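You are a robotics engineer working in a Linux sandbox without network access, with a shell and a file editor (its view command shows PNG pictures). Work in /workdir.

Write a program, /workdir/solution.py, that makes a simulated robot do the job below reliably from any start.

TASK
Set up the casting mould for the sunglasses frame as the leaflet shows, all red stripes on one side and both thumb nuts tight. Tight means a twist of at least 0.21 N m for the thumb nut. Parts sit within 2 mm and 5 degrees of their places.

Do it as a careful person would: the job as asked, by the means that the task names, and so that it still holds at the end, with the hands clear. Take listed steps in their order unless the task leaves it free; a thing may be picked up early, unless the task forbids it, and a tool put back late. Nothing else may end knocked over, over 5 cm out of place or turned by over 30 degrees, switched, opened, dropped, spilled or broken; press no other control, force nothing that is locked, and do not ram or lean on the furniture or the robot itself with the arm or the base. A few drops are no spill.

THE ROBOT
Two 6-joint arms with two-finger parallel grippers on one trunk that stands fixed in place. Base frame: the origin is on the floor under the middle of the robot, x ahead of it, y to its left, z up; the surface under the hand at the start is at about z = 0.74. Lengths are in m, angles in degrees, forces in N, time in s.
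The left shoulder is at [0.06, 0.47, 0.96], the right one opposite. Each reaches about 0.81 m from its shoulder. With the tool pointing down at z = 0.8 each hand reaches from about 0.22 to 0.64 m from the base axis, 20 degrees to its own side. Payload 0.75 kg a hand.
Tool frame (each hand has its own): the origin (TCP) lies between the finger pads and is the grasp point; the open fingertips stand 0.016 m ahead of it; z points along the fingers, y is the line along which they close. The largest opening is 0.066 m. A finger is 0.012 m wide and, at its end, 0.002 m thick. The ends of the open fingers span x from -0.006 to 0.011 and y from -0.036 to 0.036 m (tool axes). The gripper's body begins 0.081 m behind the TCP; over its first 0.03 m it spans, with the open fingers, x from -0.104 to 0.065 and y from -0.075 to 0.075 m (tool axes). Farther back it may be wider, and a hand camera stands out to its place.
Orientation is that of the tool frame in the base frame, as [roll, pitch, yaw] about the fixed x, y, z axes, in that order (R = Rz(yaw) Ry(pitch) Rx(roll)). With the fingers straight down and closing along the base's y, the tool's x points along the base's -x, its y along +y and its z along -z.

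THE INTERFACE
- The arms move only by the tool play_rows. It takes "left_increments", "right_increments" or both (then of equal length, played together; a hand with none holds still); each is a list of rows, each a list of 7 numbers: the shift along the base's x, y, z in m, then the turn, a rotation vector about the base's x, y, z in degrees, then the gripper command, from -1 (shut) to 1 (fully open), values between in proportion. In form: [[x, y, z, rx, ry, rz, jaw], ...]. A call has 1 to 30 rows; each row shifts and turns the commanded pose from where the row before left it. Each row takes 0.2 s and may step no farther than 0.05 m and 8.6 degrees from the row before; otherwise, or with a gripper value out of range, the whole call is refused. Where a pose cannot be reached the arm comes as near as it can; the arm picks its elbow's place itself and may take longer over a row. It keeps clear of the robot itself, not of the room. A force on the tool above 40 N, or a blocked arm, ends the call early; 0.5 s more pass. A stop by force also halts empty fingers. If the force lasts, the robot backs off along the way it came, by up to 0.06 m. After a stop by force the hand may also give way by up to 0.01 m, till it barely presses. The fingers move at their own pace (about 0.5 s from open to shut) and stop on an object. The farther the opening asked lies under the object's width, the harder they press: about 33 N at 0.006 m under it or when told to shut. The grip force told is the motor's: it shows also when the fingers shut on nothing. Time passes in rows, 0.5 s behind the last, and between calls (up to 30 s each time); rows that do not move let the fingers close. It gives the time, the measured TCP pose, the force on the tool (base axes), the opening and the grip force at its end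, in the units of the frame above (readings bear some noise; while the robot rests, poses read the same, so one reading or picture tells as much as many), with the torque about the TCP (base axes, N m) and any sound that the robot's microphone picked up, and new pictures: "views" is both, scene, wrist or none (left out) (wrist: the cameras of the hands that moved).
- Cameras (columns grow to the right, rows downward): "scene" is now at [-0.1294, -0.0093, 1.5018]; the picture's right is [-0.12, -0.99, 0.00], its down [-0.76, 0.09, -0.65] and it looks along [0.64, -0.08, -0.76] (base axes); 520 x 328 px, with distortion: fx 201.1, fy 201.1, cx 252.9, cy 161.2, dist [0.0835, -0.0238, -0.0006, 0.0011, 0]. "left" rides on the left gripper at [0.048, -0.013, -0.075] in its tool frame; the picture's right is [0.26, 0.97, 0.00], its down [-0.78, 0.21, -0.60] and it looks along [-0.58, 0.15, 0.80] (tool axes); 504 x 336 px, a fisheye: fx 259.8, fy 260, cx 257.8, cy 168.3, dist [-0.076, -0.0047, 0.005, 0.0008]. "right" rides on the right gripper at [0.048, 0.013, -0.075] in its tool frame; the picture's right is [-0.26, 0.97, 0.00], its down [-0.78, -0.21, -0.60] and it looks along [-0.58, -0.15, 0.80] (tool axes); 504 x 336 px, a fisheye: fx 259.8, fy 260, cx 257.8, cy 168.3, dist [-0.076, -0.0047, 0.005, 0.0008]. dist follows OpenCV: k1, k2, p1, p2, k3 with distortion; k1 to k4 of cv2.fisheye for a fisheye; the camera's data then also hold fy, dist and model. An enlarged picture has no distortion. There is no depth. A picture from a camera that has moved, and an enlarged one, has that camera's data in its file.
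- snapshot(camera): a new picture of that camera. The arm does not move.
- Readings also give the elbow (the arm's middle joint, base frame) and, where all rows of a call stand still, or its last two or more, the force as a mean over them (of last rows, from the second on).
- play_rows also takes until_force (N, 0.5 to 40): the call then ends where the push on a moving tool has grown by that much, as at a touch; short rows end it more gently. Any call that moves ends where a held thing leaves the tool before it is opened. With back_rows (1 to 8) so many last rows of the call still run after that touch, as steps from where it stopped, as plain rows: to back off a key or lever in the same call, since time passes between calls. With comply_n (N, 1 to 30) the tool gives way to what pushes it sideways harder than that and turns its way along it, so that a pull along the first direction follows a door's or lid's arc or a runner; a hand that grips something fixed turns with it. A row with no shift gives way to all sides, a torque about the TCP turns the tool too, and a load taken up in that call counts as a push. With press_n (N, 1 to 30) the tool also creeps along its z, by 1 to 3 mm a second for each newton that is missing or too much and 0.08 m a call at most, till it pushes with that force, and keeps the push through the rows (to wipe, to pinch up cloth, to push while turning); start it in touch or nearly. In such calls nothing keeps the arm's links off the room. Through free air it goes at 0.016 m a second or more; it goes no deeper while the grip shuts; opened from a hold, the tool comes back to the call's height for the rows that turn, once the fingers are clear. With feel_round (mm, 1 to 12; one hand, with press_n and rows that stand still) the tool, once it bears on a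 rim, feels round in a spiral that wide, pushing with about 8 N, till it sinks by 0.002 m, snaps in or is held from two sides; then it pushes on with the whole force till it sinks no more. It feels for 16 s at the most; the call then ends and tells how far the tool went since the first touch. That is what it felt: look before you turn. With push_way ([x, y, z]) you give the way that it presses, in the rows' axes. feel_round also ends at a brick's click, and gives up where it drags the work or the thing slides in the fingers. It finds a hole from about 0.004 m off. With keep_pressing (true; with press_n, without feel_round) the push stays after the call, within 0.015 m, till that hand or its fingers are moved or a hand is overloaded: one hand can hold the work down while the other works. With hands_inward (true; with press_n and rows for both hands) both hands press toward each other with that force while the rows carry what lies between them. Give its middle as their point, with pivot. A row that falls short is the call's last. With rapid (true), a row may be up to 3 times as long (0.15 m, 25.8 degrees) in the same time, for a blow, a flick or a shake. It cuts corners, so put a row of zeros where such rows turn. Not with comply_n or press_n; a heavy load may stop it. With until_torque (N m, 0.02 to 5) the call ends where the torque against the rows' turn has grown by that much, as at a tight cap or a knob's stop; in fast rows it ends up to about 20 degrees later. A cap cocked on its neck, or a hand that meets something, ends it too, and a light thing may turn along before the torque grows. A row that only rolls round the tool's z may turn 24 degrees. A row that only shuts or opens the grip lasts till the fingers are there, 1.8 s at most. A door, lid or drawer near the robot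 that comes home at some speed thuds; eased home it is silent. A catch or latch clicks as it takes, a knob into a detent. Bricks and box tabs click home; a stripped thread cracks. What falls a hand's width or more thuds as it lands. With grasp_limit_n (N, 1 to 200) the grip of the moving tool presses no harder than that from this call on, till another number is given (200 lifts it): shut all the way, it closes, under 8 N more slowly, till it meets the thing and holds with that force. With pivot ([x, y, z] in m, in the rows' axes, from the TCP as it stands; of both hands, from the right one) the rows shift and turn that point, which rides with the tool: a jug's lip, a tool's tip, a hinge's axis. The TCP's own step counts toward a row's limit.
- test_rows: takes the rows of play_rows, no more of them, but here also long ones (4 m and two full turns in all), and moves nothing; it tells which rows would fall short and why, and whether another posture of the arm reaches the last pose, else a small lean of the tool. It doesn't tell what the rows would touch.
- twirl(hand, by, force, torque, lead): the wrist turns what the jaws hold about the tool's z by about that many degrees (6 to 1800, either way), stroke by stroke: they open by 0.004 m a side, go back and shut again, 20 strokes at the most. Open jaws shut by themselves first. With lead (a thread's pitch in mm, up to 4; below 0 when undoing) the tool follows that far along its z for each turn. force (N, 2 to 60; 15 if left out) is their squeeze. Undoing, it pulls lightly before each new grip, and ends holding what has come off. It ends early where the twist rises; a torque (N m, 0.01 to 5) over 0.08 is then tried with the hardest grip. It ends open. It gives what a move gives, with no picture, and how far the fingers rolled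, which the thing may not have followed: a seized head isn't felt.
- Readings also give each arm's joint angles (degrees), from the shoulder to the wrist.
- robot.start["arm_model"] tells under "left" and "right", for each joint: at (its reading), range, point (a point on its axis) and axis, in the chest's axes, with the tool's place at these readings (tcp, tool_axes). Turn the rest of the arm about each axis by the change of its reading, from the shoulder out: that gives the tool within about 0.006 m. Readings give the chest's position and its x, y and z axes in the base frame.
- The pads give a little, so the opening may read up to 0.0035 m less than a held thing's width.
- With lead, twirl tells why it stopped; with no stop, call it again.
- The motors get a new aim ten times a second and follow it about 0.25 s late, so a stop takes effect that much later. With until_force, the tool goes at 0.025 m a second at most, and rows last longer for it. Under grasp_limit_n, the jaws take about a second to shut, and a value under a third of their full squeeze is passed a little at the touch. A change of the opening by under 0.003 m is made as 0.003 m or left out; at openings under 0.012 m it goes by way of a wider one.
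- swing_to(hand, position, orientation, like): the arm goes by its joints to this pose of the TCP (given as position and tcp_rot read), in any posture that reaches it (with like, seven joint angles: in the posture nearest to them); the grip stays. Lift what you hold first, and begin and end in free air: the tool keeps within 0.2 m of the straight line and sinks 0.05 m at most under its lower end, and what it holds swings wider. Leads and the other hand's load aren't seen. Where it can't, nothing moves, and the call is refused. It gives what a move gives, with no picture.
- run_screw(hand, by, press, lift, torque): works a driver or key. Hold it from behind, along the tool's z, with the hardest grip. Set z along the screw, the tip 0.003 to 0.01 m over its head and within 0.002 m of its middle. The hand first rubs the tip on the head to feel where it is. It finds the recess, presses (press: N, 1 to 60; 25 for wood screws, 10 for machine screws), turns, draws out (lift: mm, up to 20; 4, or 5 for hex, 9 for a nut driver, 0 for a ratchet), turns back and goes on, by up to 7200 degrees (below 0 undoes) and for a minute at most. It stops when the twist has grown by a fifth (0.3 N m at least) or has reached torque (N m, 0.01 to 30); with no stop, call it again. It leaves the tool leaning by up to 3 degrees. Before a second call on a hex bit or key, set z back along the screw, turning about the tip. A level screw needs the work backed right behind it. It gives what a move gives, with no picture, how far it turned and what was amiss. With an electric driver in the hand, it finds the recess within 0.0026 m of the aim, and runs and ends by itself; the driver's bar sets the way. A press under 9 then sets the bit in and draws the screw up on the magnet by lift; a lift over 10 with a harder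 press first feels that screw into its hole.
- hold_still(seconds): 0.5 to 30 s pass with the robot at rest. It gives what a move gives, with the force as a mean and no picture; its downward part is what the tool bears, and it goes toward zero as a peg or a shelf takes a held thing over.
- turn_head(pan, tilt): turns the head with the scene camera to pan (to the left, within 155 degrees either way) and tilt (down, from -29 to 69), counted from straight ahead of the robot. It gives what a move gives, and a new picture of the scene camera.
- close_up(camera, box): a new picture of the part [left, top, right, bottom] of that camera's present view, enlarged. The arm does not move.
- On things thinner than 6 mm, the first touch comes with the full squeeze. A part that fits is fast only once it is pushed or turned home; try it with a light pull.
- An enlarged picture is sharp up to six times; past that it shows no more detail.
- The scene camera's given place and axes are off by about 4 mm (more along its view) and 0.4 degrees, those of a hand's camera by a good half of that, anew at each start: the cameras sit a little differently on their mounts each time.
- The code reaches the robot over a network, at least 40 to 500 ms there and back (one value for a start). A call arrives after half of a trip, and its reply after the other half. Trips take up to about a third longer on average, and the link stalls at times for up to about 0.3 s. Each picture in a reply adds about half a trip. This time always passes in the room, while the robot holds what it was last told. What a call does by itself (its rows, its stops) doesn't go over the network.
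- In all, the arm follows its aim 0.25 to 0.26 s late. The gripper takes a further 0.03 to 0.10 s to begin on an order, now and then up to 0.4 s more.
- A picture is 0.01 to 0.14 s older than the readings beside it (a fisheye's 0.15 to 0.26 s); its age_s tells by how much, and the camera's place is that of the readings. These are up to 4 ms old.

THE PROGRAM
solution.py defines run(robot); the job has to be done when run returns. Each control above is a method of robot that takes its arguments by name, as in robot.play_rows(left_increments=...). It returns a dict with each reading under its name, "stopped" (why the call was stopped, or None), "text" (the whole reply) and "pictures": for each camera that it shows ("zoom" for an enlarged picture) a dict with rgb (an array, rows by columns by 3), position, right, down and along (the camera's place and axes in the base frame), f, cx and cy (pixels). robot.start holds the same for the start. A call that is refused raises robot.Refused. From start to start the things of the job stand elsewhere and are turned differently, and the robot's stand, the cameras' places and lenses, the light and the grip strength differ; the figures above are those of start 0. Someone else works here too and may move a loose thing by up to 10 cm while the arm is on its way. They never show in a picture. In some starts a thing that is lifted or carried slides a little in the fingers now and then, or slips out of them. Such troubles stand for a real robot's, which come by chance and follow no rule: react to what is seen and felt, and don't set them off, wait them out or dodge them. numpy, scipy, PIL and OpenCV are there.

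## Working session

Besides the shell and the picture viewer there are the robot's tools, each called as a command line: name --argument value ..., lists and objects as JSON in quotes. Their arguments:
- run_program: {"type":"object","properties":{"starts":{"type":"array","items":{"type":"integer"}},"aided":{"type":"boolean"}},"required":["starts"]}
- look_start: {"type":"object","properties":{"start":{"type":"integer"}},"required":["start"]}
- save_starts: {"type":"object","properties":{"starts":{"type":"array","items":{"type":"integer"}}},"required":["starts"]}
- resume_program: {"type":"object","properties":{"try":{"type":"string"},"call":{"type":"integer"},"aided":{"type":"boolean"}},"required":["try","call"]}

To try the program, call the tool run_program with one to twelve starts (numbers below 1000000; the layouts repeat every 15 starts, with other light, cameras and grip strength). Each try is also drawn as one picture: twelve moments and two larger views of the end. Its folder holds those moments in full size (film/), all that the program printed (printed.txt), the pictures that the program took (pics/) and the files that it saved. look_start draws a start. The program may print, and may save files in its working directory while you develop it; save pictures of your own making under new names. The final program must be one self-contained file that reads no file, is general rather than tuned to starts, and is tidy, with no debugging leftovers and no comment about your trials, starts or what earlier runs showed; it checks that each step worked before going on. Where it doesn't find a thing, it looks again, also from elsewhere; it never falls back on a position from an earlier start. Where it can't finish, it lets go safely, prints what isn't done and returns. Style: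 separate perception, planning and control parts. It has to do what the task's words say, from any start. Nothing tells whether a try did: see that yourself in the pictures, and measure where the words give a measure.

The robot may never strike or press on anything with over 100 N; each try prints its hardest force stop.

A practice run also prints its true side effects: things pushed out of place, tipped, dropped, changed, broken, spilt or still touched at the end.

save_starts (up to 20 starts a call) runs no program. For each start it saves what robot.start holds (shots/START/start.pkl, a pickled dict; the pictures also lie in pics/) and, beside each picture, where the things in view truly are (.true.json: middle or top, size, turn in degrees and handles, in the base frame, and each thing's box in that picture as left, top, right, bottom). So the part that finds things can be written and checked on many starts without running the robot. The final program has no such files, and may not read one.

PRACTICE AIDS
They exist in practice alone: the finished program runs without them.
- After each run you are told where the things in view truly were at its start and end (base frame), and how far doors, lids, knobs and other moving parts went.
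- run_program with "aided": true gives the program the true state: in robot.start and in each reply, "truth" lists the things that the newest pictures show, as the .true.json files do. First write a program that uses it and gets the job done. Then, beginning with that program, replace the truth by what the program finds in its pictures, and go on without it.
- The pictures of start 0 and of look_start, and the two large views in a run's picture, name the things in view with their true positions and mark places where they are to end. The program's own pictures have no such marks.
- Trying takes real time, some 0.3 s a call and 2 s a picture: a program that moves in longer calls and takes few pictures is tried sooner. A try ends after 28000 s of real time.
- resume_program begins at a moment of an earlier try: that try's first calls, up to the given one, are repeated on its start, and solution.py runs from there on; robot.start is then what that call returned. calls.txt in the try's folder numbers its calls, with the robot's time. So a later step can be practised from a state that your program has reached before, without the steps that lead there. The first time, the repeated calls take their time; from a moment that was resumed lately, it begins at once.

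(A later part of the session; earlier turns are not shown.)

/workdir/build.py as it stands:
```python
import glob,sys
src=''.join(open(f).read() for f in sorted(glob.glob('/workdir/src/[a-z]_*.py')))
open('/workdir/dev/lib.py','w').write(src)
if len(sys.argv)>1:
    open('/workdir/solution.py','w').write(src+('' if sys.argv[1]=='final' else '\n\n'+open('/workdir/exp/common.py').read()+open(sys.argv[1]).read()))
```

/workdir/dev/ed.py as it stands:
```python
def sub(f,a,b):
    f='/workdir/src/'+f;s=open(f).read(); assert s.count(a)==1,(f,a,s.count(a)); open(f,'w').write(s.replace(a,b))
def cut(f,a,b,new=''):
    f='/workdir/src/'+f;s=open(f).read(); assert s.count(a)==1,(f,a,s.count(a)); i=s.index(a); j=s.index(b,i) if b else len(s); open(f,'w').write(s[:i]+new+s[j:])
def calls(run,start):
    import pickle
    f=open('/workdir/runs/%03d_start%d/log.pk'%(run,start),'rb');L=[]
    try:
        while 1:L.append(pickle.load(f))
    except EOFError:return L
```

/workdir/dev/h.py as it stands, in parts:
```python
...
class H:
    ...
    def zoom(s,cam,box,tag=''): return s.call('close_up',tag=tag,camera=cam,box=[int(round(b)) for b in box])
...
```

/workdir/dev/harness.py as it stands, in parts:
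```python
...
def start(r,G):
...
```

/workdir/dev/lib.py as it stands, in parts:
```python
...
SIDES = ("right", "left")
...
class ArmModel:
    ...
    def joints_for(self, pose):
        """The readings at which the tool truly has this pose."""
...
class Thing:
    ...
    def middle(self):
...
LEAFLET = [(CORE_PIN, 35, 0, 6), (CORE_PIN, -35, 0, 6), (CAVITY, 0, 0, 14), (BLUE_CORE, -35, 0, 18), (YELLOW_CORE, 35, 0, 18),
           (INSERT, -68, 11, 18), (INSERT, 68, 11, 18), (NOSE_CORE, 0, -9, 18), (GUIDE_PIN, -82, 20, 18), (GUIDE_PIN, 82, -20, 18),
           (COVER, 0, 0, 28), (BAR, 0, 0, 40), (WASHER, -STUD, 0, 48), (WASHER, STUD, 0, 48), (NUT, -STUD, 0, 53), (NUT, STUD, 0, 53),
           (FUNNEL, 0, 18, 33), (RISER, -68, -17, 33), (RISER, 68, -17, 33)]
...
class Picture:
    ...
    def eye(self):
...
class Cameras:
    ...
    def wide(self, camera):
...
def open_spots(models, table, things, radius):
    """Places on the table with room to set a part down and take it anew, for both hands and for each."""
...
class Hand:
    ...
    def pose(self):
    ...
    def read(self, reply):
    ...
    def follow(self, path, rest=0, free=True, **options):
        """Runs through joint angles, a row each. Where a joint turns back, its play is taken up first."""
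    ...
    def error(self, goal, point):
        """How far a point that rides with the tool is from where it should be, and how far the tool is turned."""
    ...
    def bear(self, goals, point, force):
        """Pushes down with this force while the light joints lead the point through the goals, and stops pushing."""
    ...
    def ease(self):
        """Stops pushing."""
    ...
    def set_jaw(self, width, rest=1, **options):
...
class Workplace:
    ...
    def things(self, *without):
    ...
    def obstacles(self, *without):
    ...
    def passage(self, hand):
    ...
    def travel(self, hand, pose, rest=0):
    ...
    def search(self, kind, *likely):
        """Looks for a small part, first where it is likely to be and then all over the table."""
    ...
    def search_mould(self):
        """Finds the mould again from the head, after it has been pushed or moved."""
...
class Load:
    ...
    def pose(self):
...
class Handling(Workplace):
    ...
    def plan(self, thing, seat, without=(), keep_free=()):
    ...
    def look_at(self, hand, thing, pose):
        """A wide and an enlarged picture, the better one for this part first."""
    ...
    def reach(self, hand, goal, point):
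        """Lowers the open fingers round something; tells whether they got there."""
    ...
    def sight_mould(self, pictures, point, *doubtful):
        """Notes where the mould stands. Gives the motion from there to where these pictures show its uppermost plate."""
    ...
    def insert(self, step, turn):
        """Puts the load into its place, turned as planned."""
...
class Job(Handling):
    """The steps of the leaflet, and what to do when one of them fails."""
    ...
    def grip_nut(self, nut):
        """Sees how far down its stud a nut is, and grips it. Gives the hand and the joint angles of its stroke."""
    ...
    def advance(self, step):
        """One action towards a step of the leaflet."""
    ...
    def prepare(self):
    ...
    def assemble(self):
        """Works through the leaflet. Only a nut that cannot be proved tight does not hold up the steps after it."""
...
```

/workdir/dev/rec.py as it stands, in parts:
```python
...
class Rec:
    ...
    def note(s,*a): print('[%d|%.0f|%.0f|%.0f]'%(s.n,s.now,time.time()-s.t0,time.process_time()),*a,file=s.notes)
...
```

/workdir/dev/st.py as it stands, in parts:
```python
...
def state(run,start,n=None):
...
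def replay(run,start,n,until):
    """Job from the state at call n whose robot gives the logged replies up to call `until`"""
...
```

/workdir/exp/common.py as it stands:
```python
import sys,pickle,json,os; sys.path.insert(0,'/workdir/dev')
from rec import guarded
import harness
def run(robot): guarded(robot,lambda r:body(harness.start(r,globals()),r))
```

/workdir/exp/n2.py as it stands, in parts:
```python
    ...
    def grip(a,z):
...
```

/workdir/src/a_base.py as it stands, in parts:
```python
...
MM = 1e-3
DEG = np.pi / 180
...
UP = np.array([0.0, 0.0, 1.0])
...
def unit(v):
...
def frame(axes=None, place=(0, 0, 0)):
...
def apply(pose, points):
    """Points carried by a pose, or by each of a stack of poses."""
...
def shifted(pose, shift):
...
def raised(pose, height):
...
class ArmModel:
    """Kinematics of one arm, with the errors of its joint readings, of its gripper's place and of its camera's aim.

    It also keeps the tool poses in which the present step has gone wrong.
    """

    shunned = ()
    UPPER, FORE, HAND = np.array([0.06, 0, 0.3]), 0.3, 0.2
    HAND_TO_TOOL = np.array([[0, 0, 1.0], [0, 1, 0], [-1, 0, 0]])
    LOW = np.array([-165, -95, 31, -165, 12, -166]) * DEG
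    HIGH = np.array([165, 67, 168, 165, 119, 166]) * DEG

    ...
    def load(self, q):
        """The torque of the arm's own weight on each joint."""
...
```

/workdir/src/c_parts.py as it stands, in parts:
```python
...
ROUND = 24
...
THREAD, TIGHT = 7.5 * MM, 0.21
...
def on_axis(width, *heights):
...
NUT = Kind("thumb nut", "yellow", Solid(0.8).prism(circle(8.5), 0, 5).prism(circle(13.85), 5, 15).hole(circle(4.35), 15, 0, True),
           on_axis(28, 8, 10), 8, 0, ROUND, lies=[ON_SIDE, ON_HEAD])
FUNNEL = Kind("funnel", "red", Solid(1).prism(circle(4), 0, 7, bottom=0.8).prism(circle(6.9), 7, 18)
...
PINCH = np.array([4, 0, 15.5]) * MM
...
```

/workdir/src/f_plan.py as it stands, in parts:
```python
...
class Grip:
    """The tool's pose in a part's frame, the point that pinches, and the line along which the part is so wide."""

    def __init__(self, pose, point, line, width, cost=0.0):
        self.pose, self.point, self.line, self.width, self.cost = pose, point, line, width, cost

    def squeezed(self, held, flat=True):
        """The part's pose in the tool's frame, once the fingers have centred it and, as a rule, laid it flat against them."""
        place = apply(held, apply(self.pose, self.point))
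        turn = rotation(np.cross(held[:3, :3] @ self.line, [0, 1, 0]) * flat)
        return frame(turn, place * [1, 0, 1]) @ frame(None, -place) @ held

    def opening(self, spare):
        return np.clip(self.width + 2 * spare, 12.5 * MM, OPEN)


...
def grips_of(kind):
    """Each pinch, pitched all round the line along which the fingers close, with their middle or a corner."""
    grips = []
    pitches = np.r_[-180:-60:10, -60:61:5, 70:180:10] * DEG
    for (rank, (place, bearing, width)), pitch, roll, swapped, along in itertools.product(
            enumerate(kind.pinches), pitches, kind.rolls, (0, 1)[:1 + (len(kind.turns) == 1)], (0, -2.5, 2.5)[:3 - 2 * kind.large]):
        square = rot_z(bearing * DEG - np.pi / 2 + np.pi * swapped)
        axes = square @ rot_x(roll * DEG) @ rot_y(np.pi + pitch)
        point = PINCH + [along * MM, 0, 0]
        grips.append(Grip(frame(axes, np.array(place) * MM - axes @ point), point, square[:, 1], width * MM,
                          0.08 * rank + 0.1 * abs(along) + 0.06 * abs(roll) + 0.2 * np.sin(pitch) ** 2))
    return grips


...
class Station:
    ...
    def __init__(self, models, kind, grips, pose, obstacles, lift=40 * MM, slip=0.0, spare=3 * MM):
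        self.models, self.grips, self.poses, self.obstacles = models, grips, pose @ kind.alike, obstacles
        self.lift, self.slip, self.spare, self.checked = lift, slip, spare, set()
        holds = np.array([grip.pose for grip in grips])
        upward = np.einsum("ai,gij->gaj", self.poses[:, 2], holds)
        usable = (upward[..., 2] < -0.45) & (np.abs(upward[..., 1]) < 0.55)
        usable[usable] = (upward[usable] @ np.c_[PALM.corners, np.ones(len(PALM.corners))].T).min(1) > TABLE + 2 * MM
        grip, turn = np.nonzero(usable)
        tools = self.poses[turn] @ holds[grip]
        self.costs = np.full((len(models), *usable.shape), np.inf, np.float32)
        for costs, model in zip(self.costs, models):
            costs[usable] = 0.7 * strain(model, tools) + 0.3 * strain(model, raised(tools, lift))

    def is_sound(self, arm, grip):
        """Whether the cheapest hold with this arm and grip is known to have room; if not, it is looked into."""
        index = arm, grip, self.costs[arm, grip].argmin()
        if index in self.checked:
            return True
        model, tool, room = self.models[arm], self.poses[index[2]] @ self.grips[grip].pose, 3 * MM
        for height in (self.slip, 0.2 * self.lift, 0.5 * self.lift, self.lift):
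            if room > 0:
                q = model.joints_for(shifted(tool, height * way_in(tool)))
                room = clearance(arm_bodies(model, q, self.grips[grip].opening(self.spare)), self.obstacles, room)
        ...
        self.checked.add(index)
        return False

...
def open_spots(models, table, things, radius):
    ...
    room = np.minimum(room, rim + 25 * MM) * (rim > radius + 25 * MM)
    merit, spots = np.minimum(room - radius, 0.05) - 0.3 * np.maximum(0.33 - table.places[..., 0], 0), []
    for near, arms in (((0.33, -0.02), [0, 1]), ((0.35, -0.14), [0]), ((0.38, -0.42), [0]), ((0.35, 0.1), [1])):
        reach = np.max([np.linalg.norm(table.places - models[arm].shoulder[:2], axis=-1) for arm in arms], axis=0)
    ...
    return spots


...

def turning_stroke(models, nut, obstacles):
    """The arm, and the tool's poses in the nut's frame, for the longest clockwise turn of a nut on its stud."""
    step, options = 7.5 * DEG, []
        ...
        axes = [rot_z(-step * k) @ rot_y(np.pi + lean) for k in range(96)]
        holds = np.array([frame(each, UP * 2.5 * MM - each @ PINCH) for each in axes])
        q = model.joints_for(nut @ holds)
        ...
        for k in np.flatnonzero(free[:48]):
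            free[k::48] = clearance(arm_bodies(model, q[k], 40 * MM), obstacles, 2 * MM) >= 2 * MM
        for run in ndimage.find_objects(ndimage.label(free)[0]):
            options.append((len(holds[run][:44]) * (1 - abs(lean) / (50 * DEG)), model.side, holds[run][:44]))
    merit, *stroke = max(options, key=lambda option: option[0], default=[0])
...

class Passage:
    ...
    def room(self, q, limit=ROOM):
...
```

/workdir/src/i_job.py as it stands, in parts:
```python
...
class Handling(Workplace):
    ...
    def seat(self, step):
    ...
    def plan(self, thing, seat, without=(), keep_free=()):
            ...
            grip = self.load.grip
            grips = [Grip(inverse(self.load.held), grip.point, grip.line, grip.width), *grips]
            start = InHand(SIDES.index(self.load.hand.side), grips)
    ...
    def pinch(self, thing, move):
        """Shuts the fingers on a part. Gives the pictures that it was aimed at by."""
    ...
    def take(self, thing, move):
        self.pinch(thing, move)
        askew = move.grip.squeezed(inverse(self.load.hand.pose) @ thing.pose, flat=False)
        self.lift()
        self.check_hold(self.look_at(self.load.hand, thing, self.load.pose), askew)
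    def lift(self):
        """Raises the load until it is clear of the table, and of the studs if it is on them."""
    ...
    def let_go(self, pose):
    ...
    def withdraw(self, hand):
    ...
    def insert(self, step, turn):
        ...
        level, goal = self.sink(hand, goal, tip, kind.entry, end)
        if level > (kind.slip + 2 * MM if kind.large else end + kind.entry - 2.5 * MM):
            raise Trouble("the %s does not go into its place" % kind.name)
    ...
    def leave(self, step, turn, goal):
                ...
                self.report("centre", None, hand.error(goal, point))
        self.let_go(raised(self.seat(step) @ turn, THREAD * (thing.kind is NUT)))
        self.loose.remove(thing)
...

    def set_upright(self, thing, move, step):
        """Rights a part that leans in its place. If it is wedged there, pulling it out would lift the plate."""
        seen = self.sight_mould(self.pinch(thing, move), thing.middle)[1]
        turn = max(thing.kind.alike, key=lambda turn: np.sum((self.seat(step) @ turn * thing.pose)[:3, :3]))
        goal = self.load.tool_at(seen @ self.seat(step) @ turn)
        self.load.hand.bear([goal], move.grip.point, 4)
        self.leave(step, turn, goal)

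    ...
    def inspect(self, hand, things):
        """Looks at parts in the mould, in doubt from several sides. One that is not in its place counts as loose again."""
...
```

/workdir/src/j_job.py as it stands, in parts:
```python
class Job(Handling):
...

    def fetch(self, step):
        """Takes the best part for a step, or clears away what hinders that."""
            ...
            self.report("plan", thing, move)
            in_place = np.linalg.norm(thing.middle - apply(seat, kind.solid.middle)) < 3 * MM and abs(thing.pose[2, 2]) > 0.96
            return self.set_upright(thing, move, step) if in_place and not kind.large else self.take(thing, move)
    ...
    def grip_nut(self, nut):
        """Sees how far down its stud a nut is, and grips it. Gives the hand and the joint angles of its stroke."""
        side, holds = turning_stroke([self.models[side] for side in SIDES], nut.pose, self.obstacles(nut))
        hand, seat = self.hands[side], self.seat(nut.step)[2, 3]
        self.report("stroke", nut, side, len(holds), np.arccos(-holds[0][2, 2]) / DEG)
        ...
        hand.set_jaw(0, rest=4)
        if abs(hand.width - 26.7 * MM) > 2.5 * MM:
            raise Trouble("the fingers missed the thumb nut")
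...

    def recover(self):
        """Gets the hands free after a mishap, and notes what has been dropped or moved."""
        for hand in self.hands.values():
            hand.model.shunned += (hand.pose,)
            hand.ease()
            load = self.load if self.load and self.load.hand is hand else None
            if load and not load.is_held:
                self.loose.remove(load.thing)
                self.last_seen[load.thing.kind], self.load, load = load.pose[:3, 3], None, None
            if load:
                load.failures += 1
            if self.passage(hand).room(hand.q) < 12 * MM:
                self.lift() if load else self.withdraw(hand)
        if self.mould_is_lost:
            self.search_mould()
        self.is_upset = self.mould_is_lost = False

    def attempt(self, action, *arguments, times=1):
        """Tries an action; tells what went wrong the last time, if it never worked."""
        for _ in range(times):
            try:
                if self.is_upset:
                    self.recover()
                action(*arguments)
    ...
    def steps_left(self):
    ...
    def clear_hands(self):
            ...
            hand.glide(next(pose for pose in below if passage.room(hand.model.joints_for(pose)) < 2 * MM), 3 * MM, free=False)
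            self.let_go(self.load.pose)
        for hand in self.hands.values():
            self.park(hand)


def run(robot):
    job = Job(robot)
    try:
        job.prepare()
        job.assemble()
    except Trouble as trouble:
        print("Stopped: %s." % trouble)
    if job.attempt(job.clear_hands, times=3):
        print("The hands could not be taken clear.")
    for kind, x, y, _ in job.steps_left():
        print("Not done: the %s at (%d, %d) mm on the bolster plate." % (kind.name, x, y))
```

```bash
cd /workdir/dev; export PYTHONPATH=/workdir/dev; python3 - <<'EOF'
from ed import *
# spots: hard limits
sub('f_plan.py','''    merit, spots = np.minimum(room - radius, 0.05) - 0.3 * np.maximum(0.33 - table.places[..., 0], 0), []
''','''    merit, spots = np.interp(room - radius, [0, 0.012, 0.05], [-1, 0.012, 0.05]) - 0.3 * np.maximum(0.33 - table.places[..., 0], 0), []
''')
# shallow grips
sub('f_plan.py','''        point = PINCH + [along * MM, 0, 0]
        grips.append(Grip(frame(axes, np.array(place) * MM - axes @ point), point, square[:, 1], width * MM,
                          0.08 * rank + 0.1 * abs(along) + 0.06 * abs(roll) + 0.2 * np.sin(pitch) ** 2))
''','''        point = PINCH + [along * MM, 0, 0]
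        if np.cos(pitch) > 0 or place[2] > 2.5:
            grips.append(Grip(frame(axes, np.array(place) * MM - axes @ point), point, square[:, 1], width * MM,
                              0.08 * rank + 0.1 * abs(along) + 0.06 * abs(roll) + 0.2 * np.sin(pitch) ** 2))
''')
sub('f_plan.py','''    """Each pinch, pitched all round the line along which the fingers close, with their middle or a corner."""
''','''    """Each pinch, pitched all round the line along which the fingers close, with their middle or a corner.

    A pinch close to a part's underside would hold only its edge from that side, and is left out.
    """
''')
# slack for the grip in hand
sub('f_plan.py','''    """The tool's pose in a part's frame, the point that pinches, and the line along which the part is so wide."""

    def __init__(self, pose, point, line, width, cost=0.0):
        self.pose, self.point, self.line, self.width, self.cost = pose, point, line, width, cost
''','''    """The tool's pose in a part's frame, the point that pinches, and the line along which the part is so wide.

    A grip that has been taken is never just as planned, and may come nearer the table by its slack.
    """

    def __init__(self, pose, point, line, width, cost=0.0, slack=0.0):
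        self.pose, self.point, self.line, self.width, self.cost, self.slack = pose, point, line, width, cost, slack
''')
sub('f_plan.py','''        upward = np.einsum("ai,gij->gaj", self.poses[:, 2], holds)
''','''        upward = np.einsum("ai,gij->gaj", self.poses[:, 2], holds) + np.outer([grip.slack for grip in grips], np.eye(4)[3])[:, None]
''')
sub('f_plan.py','''        for height in (self.slip, 0.2 * self.lift, 0.5 * self.lift, self.lift):
''','''        for height in (self.slip or self.grips[grip].slack, 0.2 * self.lift, 0.5 * self.lift, self.lift):
''')
sub('i_job.py','grip.point, grip.line, grip.width), *grips]','grip.point, grip.line, grip.width, slack=3 * MM), *grips]')
sub('i_job.py','''        self.pinch(thing, move)
        askew =''','''        self.pinch(thing, move)
        self.load.hand.model.shunned += (self.load.hand.pose,) * (not move.final)
        askew =''')
sub('a_base.py','It also keeps the tool poses in which the present step has gone wrong.','It also keeps the tool poses that have not served in the present step.')
# nut entry
sub('c_parts.py','on_axis(28, 8, 10), 8, 0, ROUND','on_axis(28, 8, 10), 17, 0, ROUND')
sub('i_job.py','else end + kind.entry - 2.5 * MM):','else max(kind.entry - 2.5 * MM, end + 2.5 * MM)):')
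# set_upright overshoot
sub('i_job.py','''        self.load.hand.bear([goal], move.grip.point, 4)
''','''        beyond = shifted(goal, -1.2 * MM * unit(self.load.hand.error(goal, move.grip.point)[:3] * [1, 1, 0]))
        self.load.hand.bear([goal, beyond, beyond, beyond, goal], move.grip.point, 1)
''')
# note_in / dropped into its seat
cut('i_job.py','''        self.let_go(raised(self.seat(step) @ turn, THREAD''','''    def set_upright''','''        self.let_go(self.load.pose)
        self.confirm(hand, thing, step, turn)

    def confirm(self, hand, thing, step, turn):
        """Counts a part as being in its place, unless a look shows otherwise."""
        self.loose.remove(thing)
        self.mould.append(thing)
        thing.pose = raised(self.seat(step) @ turn, THREAD * (thing.kind is NUT))
        thing.step, thing.done = step, thing.kind is not NUT
        self.inspect(hand, [thing])
        for model in self.models.values():
            model.shunned = ()

    def turn_at(self, step, thing):
        """Of the turns that leave a part alike, the one that it would have in its place."""
        return max(thing.kind.alike, key=lambda turn: np.sum((self.seat(step) @ turn * thing.pose)[:3, :3]))

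''')
sub('i_job.py','''        turn = max(thing.kind.alike, key=lambda turn: np.sum((self.seat(step) @ turn * thing.pose)[:3, :3]))
        goal = self.load''','''        turn = self.turn_at(step, thing)
        goal = self.load''')
cut('j_job.py','    def recover(self):','    def attempt(','''    def recover(self):
        """Gets the hands free after a mishap, and notes what has been dropped or moved."""
        dropped = self.load if self.load and not self.load.is_held else None
        if dropped:
            dropped.thing.pose, self.load = dropped.pose, None
            self.loose.remove(dropped.thing)
            self.last_seen[dropped.thing.kind] = dropped.thing.middle
        elif self.load:
            self.load.failures += 1
        for hand in self.hands.values():
            hand.model.shunned += (hand.pose,)
            hand.ease()
            if self.passage(hand).room(hand.q) < 12 * MM:
                self.lift() if self.load and self.load.hand is hand else self.withdraw(hand)
        if self.mould_is_lost:
            self.search_mould()
        self.is_upset = self.mould_is_lost = False
        step = self.steps_left()[0] if dropped else None
        if dropped and dropped.thing.kind is step[0] and self.off_place(dropped.thing, step)[:2].max() < 6 * MM:
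            self.loose.append(dropped.thing)
            self.confirm(dropped.hand, dropped.thing, step, self.turn_at(step, dropped.thing))

''')
sub('j_job.py','''            in_place = np.linalg.norm(thing.middle - apply(seat, kind.solid.middle)) < 3 * MM and abs''','''            in_place = self.off_place(thing, step).max() < 3 * MM and abs''')
sub('j_job.py','''    def fetch(self, step):''','''    def off_place(self, thing, step):
        return np.abs(thing.middle - apply(self.seat(step), thing.solid.middle))

    def fetch(self, step):''')
# nut strokes
sub('f_plan.py','''def turning_stroke(models, nut, obstacles):
    """The arm, and the tool's poses in the nut's frame, for the longest clockwise turn of a nut on its stud."""''','''def turning_stroke(models, nut, obstacles, count, height):
    """The arm, and up to so many poses of the tool in the nut's frame, for a clockwise turn with the fingertips at this height."""''')
sub('f_plan.py','holds = np.array([frame(each, UP * 2.5 * MM - each @ PINCH) for each in axes])','holds = np.array([frame(each, UP * (height + 5 * MM * abs(np.sin(lean))) - each @ PINCH) for each in axes])')
sub('f_plan.py','obstacles, 2 * MM) >= 2 * MM\n        for run','obstacles, 0.5 * MM) >= 0.5 * MM\n        for run')
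sub('f_plan.py','options.append((len(holds[run][:44]) * (1 - abs(lean) / (50 * DEG)), model.side, holds[run][:44]))','options.append((len(holds[run][:count]) * (1 - abs(lean) / (50 * DEG)), model.side, holds[run][:count]))')
sub('j_job.py','''nut.pose, self.obstacles(nut))
        hand, seat''','''nut.pose, self.obstacles(nut),
                                     *((13, -3 * MM) if nut.snug else (44, 1.5 * MM)))
        hand, seat''')
sub('j_job.py','if abs(hand.width - 26.7 * MM) > 2.5 * MM:','if abs(hand.width - 26 * MM) > 3 * MM:')
EOF
sed -n '/def let_go/,/def put_down/p' ../src/i_job.py; sed -n '/def leave/,/def study/p' ../src/i_job.py
```

```text
    def let_go(self, pose):
        hand, self.load.thing.pose = self.load.hand, pose
        hand.ease()
        self.load = None
        self.withdraw(hand)

    def withdraw(self, hand):
        hand.set_jaw(max(hand.width + 7 * MM, 12.5 * MM), rest=3)
        hand.glide(shifted(hand.pose, 35 * MM * way_in(hand.pose)), 3 * MM, rest=3)

    def put_down(self, pose):
    def leave(self, step, turn, goal):
        """Lets go of a part in its place. It would wedge if the fingers still drew it aside."""
        hand, thing, point = self.load.hand, self.load.thing, self.load.grip.point
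        for _ in range(0 if thing.kind.large else 4):
            if np.hypot(*hand.error(goal, point)[:2]) > 0.6 * MM:
                hand.bear([goal], point, 2)
                self.report("centre", None, hand.error(goal, point))
        self.let_go(self.load.pose)
        self.confirm(hand, thing, step, turn)

    def confirm(self, hand, thing, step, turn):
        """Counts a part as being in its place, unless a look shows otherwise."""
        self.loose.remove(thing)
        self.mould.append(thing)
        thing.pose = raised(self.seat(step) @ turn, THREAD * (thing.kind is NUT))
        thing.step, thing.done = step, thing.kind is not NUT
        self.inspect(hand, [thing])
        for model in self.models.values():
            model.shunned = ()

    def turn_at(self, step, thing):
        """Of the turns that leave a part alike, the one that it would have in its place."""
        return max(thing.kind.alike, key=lambda turn: np.sum((self.seat(step) @ turn * thing.pose)[:3, :3]))

    def set_upright(self, thing, move, step):
        """Rights a part that leans in its place. If it is wedged there, pulling it out would lift the plate."""
        seen = self.sight_mould(self.pinch(thing, move), thing.middle)[1]
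        turn = self.turn_at(step, thing)
        goal = self.load.tool_at(seen @ self.seat(step) @ turn)
        beyond = shifted(goal, -1.2 * MM * unit(self.load.hand.error(goal, move.grip.point)[:3] * [1, 1, 0]))
        self.load.hand.bear([goal, beyond, beyond, beyond, goal], move.grip.point, 1)
        self.leave(step, turn, goal)

    def study(self, hand, thing):
```

```bash
cd /workdir; cat > exp/n3.py <<'EOF'
def body(J,r):
    orig=Job.tighten
    def tighten(J,nut):
        if not nut.snug: return orig(J,nut)
        hand,path=J.grip_nut(nut)
        if not nut.snug: hand.ease();J.withdraw(hand);return
        s=hand.side
        def yaw():
            J.robot.snapshot(camera=s);T=[t for t in r.truth or() if 'nut' in t['name'] and t['centre'][2]>.79 and abs(t['centre'][1]-nut.middle[1])<.04];return int(T[0]['yaw']) if T else None
        def turn(tag,path,rows=2,zoom=2,each=False):
            g=r.last['r'].get(s+'_grasp_force');w=hand.width;z=hand.pose[2,3];y=[yaw()];T=[]
            p=ndimage.zoom(path,(zoom,1),order=1)[1:] if zoom>1 else path[1:]
            for k in range(0,len(p),rows):
                hand.follow(p[k:k+rows],0,False);T.append('%.2f'%hand.torque[2])
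                if each: y.append(yaw())
            if not each: y.append(yaw())
            r.note('TURN',tag,s,'g',g,'w%.1f'%(w/MM),'dz%.1f'%((hand.pose[2,3]-z)/MM),' '.join(T),'| yaw',*y)
        def regrip(count,z,across=False):
            hand.ease();J.withdraw(hand)
            seat=J.seat(nut.step)
            side,holds=turning_stroke([hand.model],seat,J.obstacles(nut),count,(1.5 if across else z)*MM)
            if across:
                k=next(k for k in range(3,len(holds)-3) if abs(holds[k][0,1])<.1);holds=raised(holds[k-3:k+4],(z-1.5)*MM)
            hand.jaw=40*MM;J.travel(hand,raised(seat@holds[0],40*MM),rest=4)
            seen=J.sight_mould(J.look_at(hand,nut,nut.pose),nut.middle,nut)[0];seat=J.seat(nut.step)
            J.reach(hand,seen@seat@holds[0],PINCH);hand.set_jaw(0,rest=4)
            p=hand.model.joints_for(seen@seat@holds);return p-p[0]+hand.q
        if nut.step[1]<0:
            turn('deep',path[:3],each=True)
            p=regrip(13,-3);p=2*p[0]-p if 0 else p
            hand.set_jaw(40*MM,rest=3);hand.follow(p[1:9],1);hand.set_jaw(0,rest=4)
            p=p-p[8]+hand.q;turn('back',p[8::-1],each=True);turn('fore',p,each=True)
            turn('deep2',regrip(13,-3))
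        else:
            turn('deep',path,each=True)
            turn('deep2',regrip(13,-3))
        turn('deepfast',regrip(13,-3),12,1)
        turn('deeplong',regrip(30,-3),15,1)
        try: turn('across',regrip(44,-8,True))
        except StopIteration: pass
        hand.ease();J.withdraw(hand);nut.done=True
    Job.tighten=tighten
    try:
        if not J.bolster: J.prepare()
        J.assemble()
    except Trouble as t: r.note('FAILED',t)
    J.attempt(J.clear_hands,times=3)
    r.note('DONE' if not J.steps_left() else 'NOT DONE %s'%[LEAFLET.index(s) for s in J.steps_left()])
EOF
python3 build.py exp/n3.py; cat > /tmp/t3.py <<'EOF'
import sys;sys.path.insert(0,'/workdir/dev')
from st import *
import glob,time
def near(run,st,n): return max(int(f[-7:-3]) for f in glob.glob(f'/workdir/runs/{run:03d}_start{st}/state_*.pk') if int(f[-7:-3])<=n)
J=replay(30,13,near(30,13,478),493);step=J.steps_left()[0]
try: J.advance(step)
except BaseException as e: print('exc',repr(e))
m=J.plan(J.load.thing,J.seat(step));print(m.cost,m.end[:3,3],m.end[2,2])
for st,n in((27,416),(13,478)):
    J=state(30,st,n);print(st,[(s*1e3).round() for s in open_spots([J.models[s] for s in SIDES],J.table,J.things(),.012)],J.table.places[J.table.top][:,0].min())
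for st in (10,13,16,18,2,9):
    f=open(f'/workdir/runs/030_start{st}/notes.txt').read().split('\n')
    import re
    for pat in('step +12 washer','step +13 washer','step +14 thumb','step +15 thumb'):
        ns=[int(l[1:].split('|')[0]) for l in f if re.search(pat,l)]
        if not ns: continue
        J=state(30,st,ns[0]);step=J.steps_left()[0]
        ms=[J.plan(t,J.seat(step)) for t in J.loose if t.kind is step[0]]
        print(st,pat[6:],[m and (m.side[0],round(float(m.cost),2),m.final,round(float(apply(m.start@m.grip.pose,m.grip.point)[2]-apply(m.start,step[0].solid.corners)[:,2].min())*1e3,1)) for m in ms],end=' ')
        if 'thumb' in pat:
            nut=J.seat(step)
            for a in((13,-3*MM),(44,1.5*MM)):
                sd,h=turning_stroke([J.models[s] for s in SIDES],nut,J.obstacles(),*a);print(sd,len(h),round(np.arccos(-h[0][2,2])/DEG),end='; ')
        print()
EOF
cd dev; python3 /tmp/t3.py
```

```text
1.722634494304657 [ 0.34 -0.51  0.74] 1.0
27 [array([382.,  93.]), array([ 522., -155.]), array([ 385., -435.]), array([382.,  93.])] 0.345
13 [array([507.,   0.]), array([ 505., -133.]), array([ 380., -508.]), array([340., 120.])] 0.305
10 12 washer [('r', 0.63, True, 0.8), ('r', 0.63, True, 0.8)] 
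10 13 washer [('r', 0.6, True, 0.8)] 
10 14 thumb [('r', 0.63, True, 8.0), ('r', 1.04, True, 13.1)] right 13 1; left 43 1; 
10 15 thumb [('r', 0.95, True, 13.1)] right 13 1; right 43 1; 
13 12 washer [('r', 0.77, True, 0.8), ('r', 0.77, True, 0.8)] 
13 13 washer [('r', 0.6, True, 0.8)] 
13 14 thumb [('r', 0.76, True, 8.0), ('r', 0.76, True, 8.0)] left 13 1; left 43 1; 
13 15 thumb [('r', 0.6, True, 8.0)] right 13 1; right 42 1; 
16 12 washer [('r', 0.63, True, 0.8), ('r', 0.64, True, 0.8)] 
16 13 washer [('r', 0.6, True, 0.8)] 
16 14 thumb [('r', 0.63, True, 8.0), ('r', 0.63, True, 8.0)] right 13 1; left 43 1; 
16 15 thumb [('r', 0.6, True, 8.0)] right 13 1; right 43 1; 
18 12 washer [('r', 0.96, True, 0.8), ('r', 0.97, True, 0.8)] 
18 13 washer [('r', 0.6, True, 0.8)] 
18 14 thumb [('r', 0.91, True, 8.0), ('r', 0.94, True, 8.0)] left 13 1; left 43 1; 
18 15 thumb [('r', 0.6, True, 8.0)] right 13 1; right 42 1; 
2 12 washer [('r', 0.73, True, 0.8), ('r', 0.72, True, 0.8)] 
2 13 washer [('r', 0.6, True, 0.8)] 
2 14 thumb [('r', 0.72, True, 8.0), ('r', 0.71, True, 8.0)] left 13 1; left 43 1; 
2 15 thumb [('r', 0.6, True, 8.0)] right 13 1; right 43 1; 
9 12 washer [('r', 0.73, True, 0.8), ('r', 0.73, True, 0.8)] 
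9 13 washer [None] 
```

```bash
cd /workdir; cat exp/n3.py; wc -l src/*
```

```text
def body(J,r):
    orig=Job.tighten
    def tighten(J,nut):
        if not nut.snug: return orig(J,nut)
        hand,path=J.grip_nut(nut)
        if not nut.snug: hand.ease();J.withdraw(hand);return
        s=hand.side
        def yaw():
            J.robot.snapshot(camera=s);T=[t for t in r.truth or() if 'nut' in t['name'] and t['centre'][2]>.79 and abs(t['centre'][1]-nut.middle[1])<.04];return int(T[0]['yaw']) if T else None
        def turn(tag,path,rows=2,zoom=2,each=False):
            g=r.last['r'].get(s+'_grasp_force');w=hand.width;z=hand.pose[2,3];y=[yaw()];T=[]
            p=ndimage.zoom(path,(zoom,1),order=1)[1:] if zoom>1 else path[1:]
            for k in range(0,len(p),rows):
                hand.follow(p[k:k+rows],0,False);T.append('%.2f'%hand.torque[2])
                if each: y.append(yaw())
            if not each: y.append(yaw())
            r.note('TURN',tag,s,'g',g,'w%.1f'%(w/MM),'dz%.1f'%((hand.pose[2,3]-z)/MM),' '.join(T),'| yaw',*y)
        def regrip(count,z,across=False):
            hand.ease();J.withdraw(hand)
            seat=J.seat(nut.step)
            side,holds=turning_stroke([hand.model],seat,J.obstacles(nut),count,(1.5 if across else z)*MM)
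            if across:
                k=next(k for k in range(3,len(holds)-3) if abs(holds[k][0,1])<.1);holds=raised(holds[k-3:k+4],(z-1.5)*MM)
            hand.jaw=40*MM;J.travel(hand,raised(seat@holds[0],40*MM),rest=4)
            seen=J.sight_mould(J.look_at(hand,nut,nut.pose),nut.middle,nut)[0];seat=J.seat(nut.step)
            J.reach(hand,seen@seat@holds[0],PINCH);hand.set_jaw(0,rest=4)
            p=hand.model.joints_for(seen@seat@holds);return p-p[0]+hand.q
        if nut.step[1]<0:
            turn('deep',path[:3],each=True)
            p=regrip(13,-3);p=2*p[0]-p if 0 else p
            hand.set_jaw(40*MM,rest=3);hand.follow(p[1:9],1);hand.set_jaw(0,rest=4)
            p=p-p[8]+hand.q;turn('back',p[8::-1],each=True);turn('fore',p,each=True)
            turn('deep2',regrip(13,-3))
        else:
            turn('deep',path,each=True)
            turn('deep2',regrip(13,-3))
        turn('deepfast',regrip(13,-3),12,1)
        turn('deeplong',regrip(30,-3),15,1)
        try: turn('across',regrip(44,-8,True))
        except StopIteration: pass
        hand.ease();J.withdraw(hand);nut.done=True
    Job.tighten=tighten
    try:
        if not J.bolster: J.prepare()
        J.assemble()
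    except Trouble as t: r.note('FAILED',t)
    J.attempt(J.clear_hands,times=3)
    r.note('DONE' if not J.steps_left() else 'NOT DONE %s'%[LEAFLET.index(s) for s in J.steps_left()])
   232 src/a_base.py
   129 src/b_solid.py
   194 src/c_parts.py
   308 src/d_vision.py
   204 src/e_survey.py
   302 src/f_plan.py
   151 src/g_control.py
   193 src/h_place.py
   288 src/i_job.py
   256 src/j_job.py
  2257 total
```

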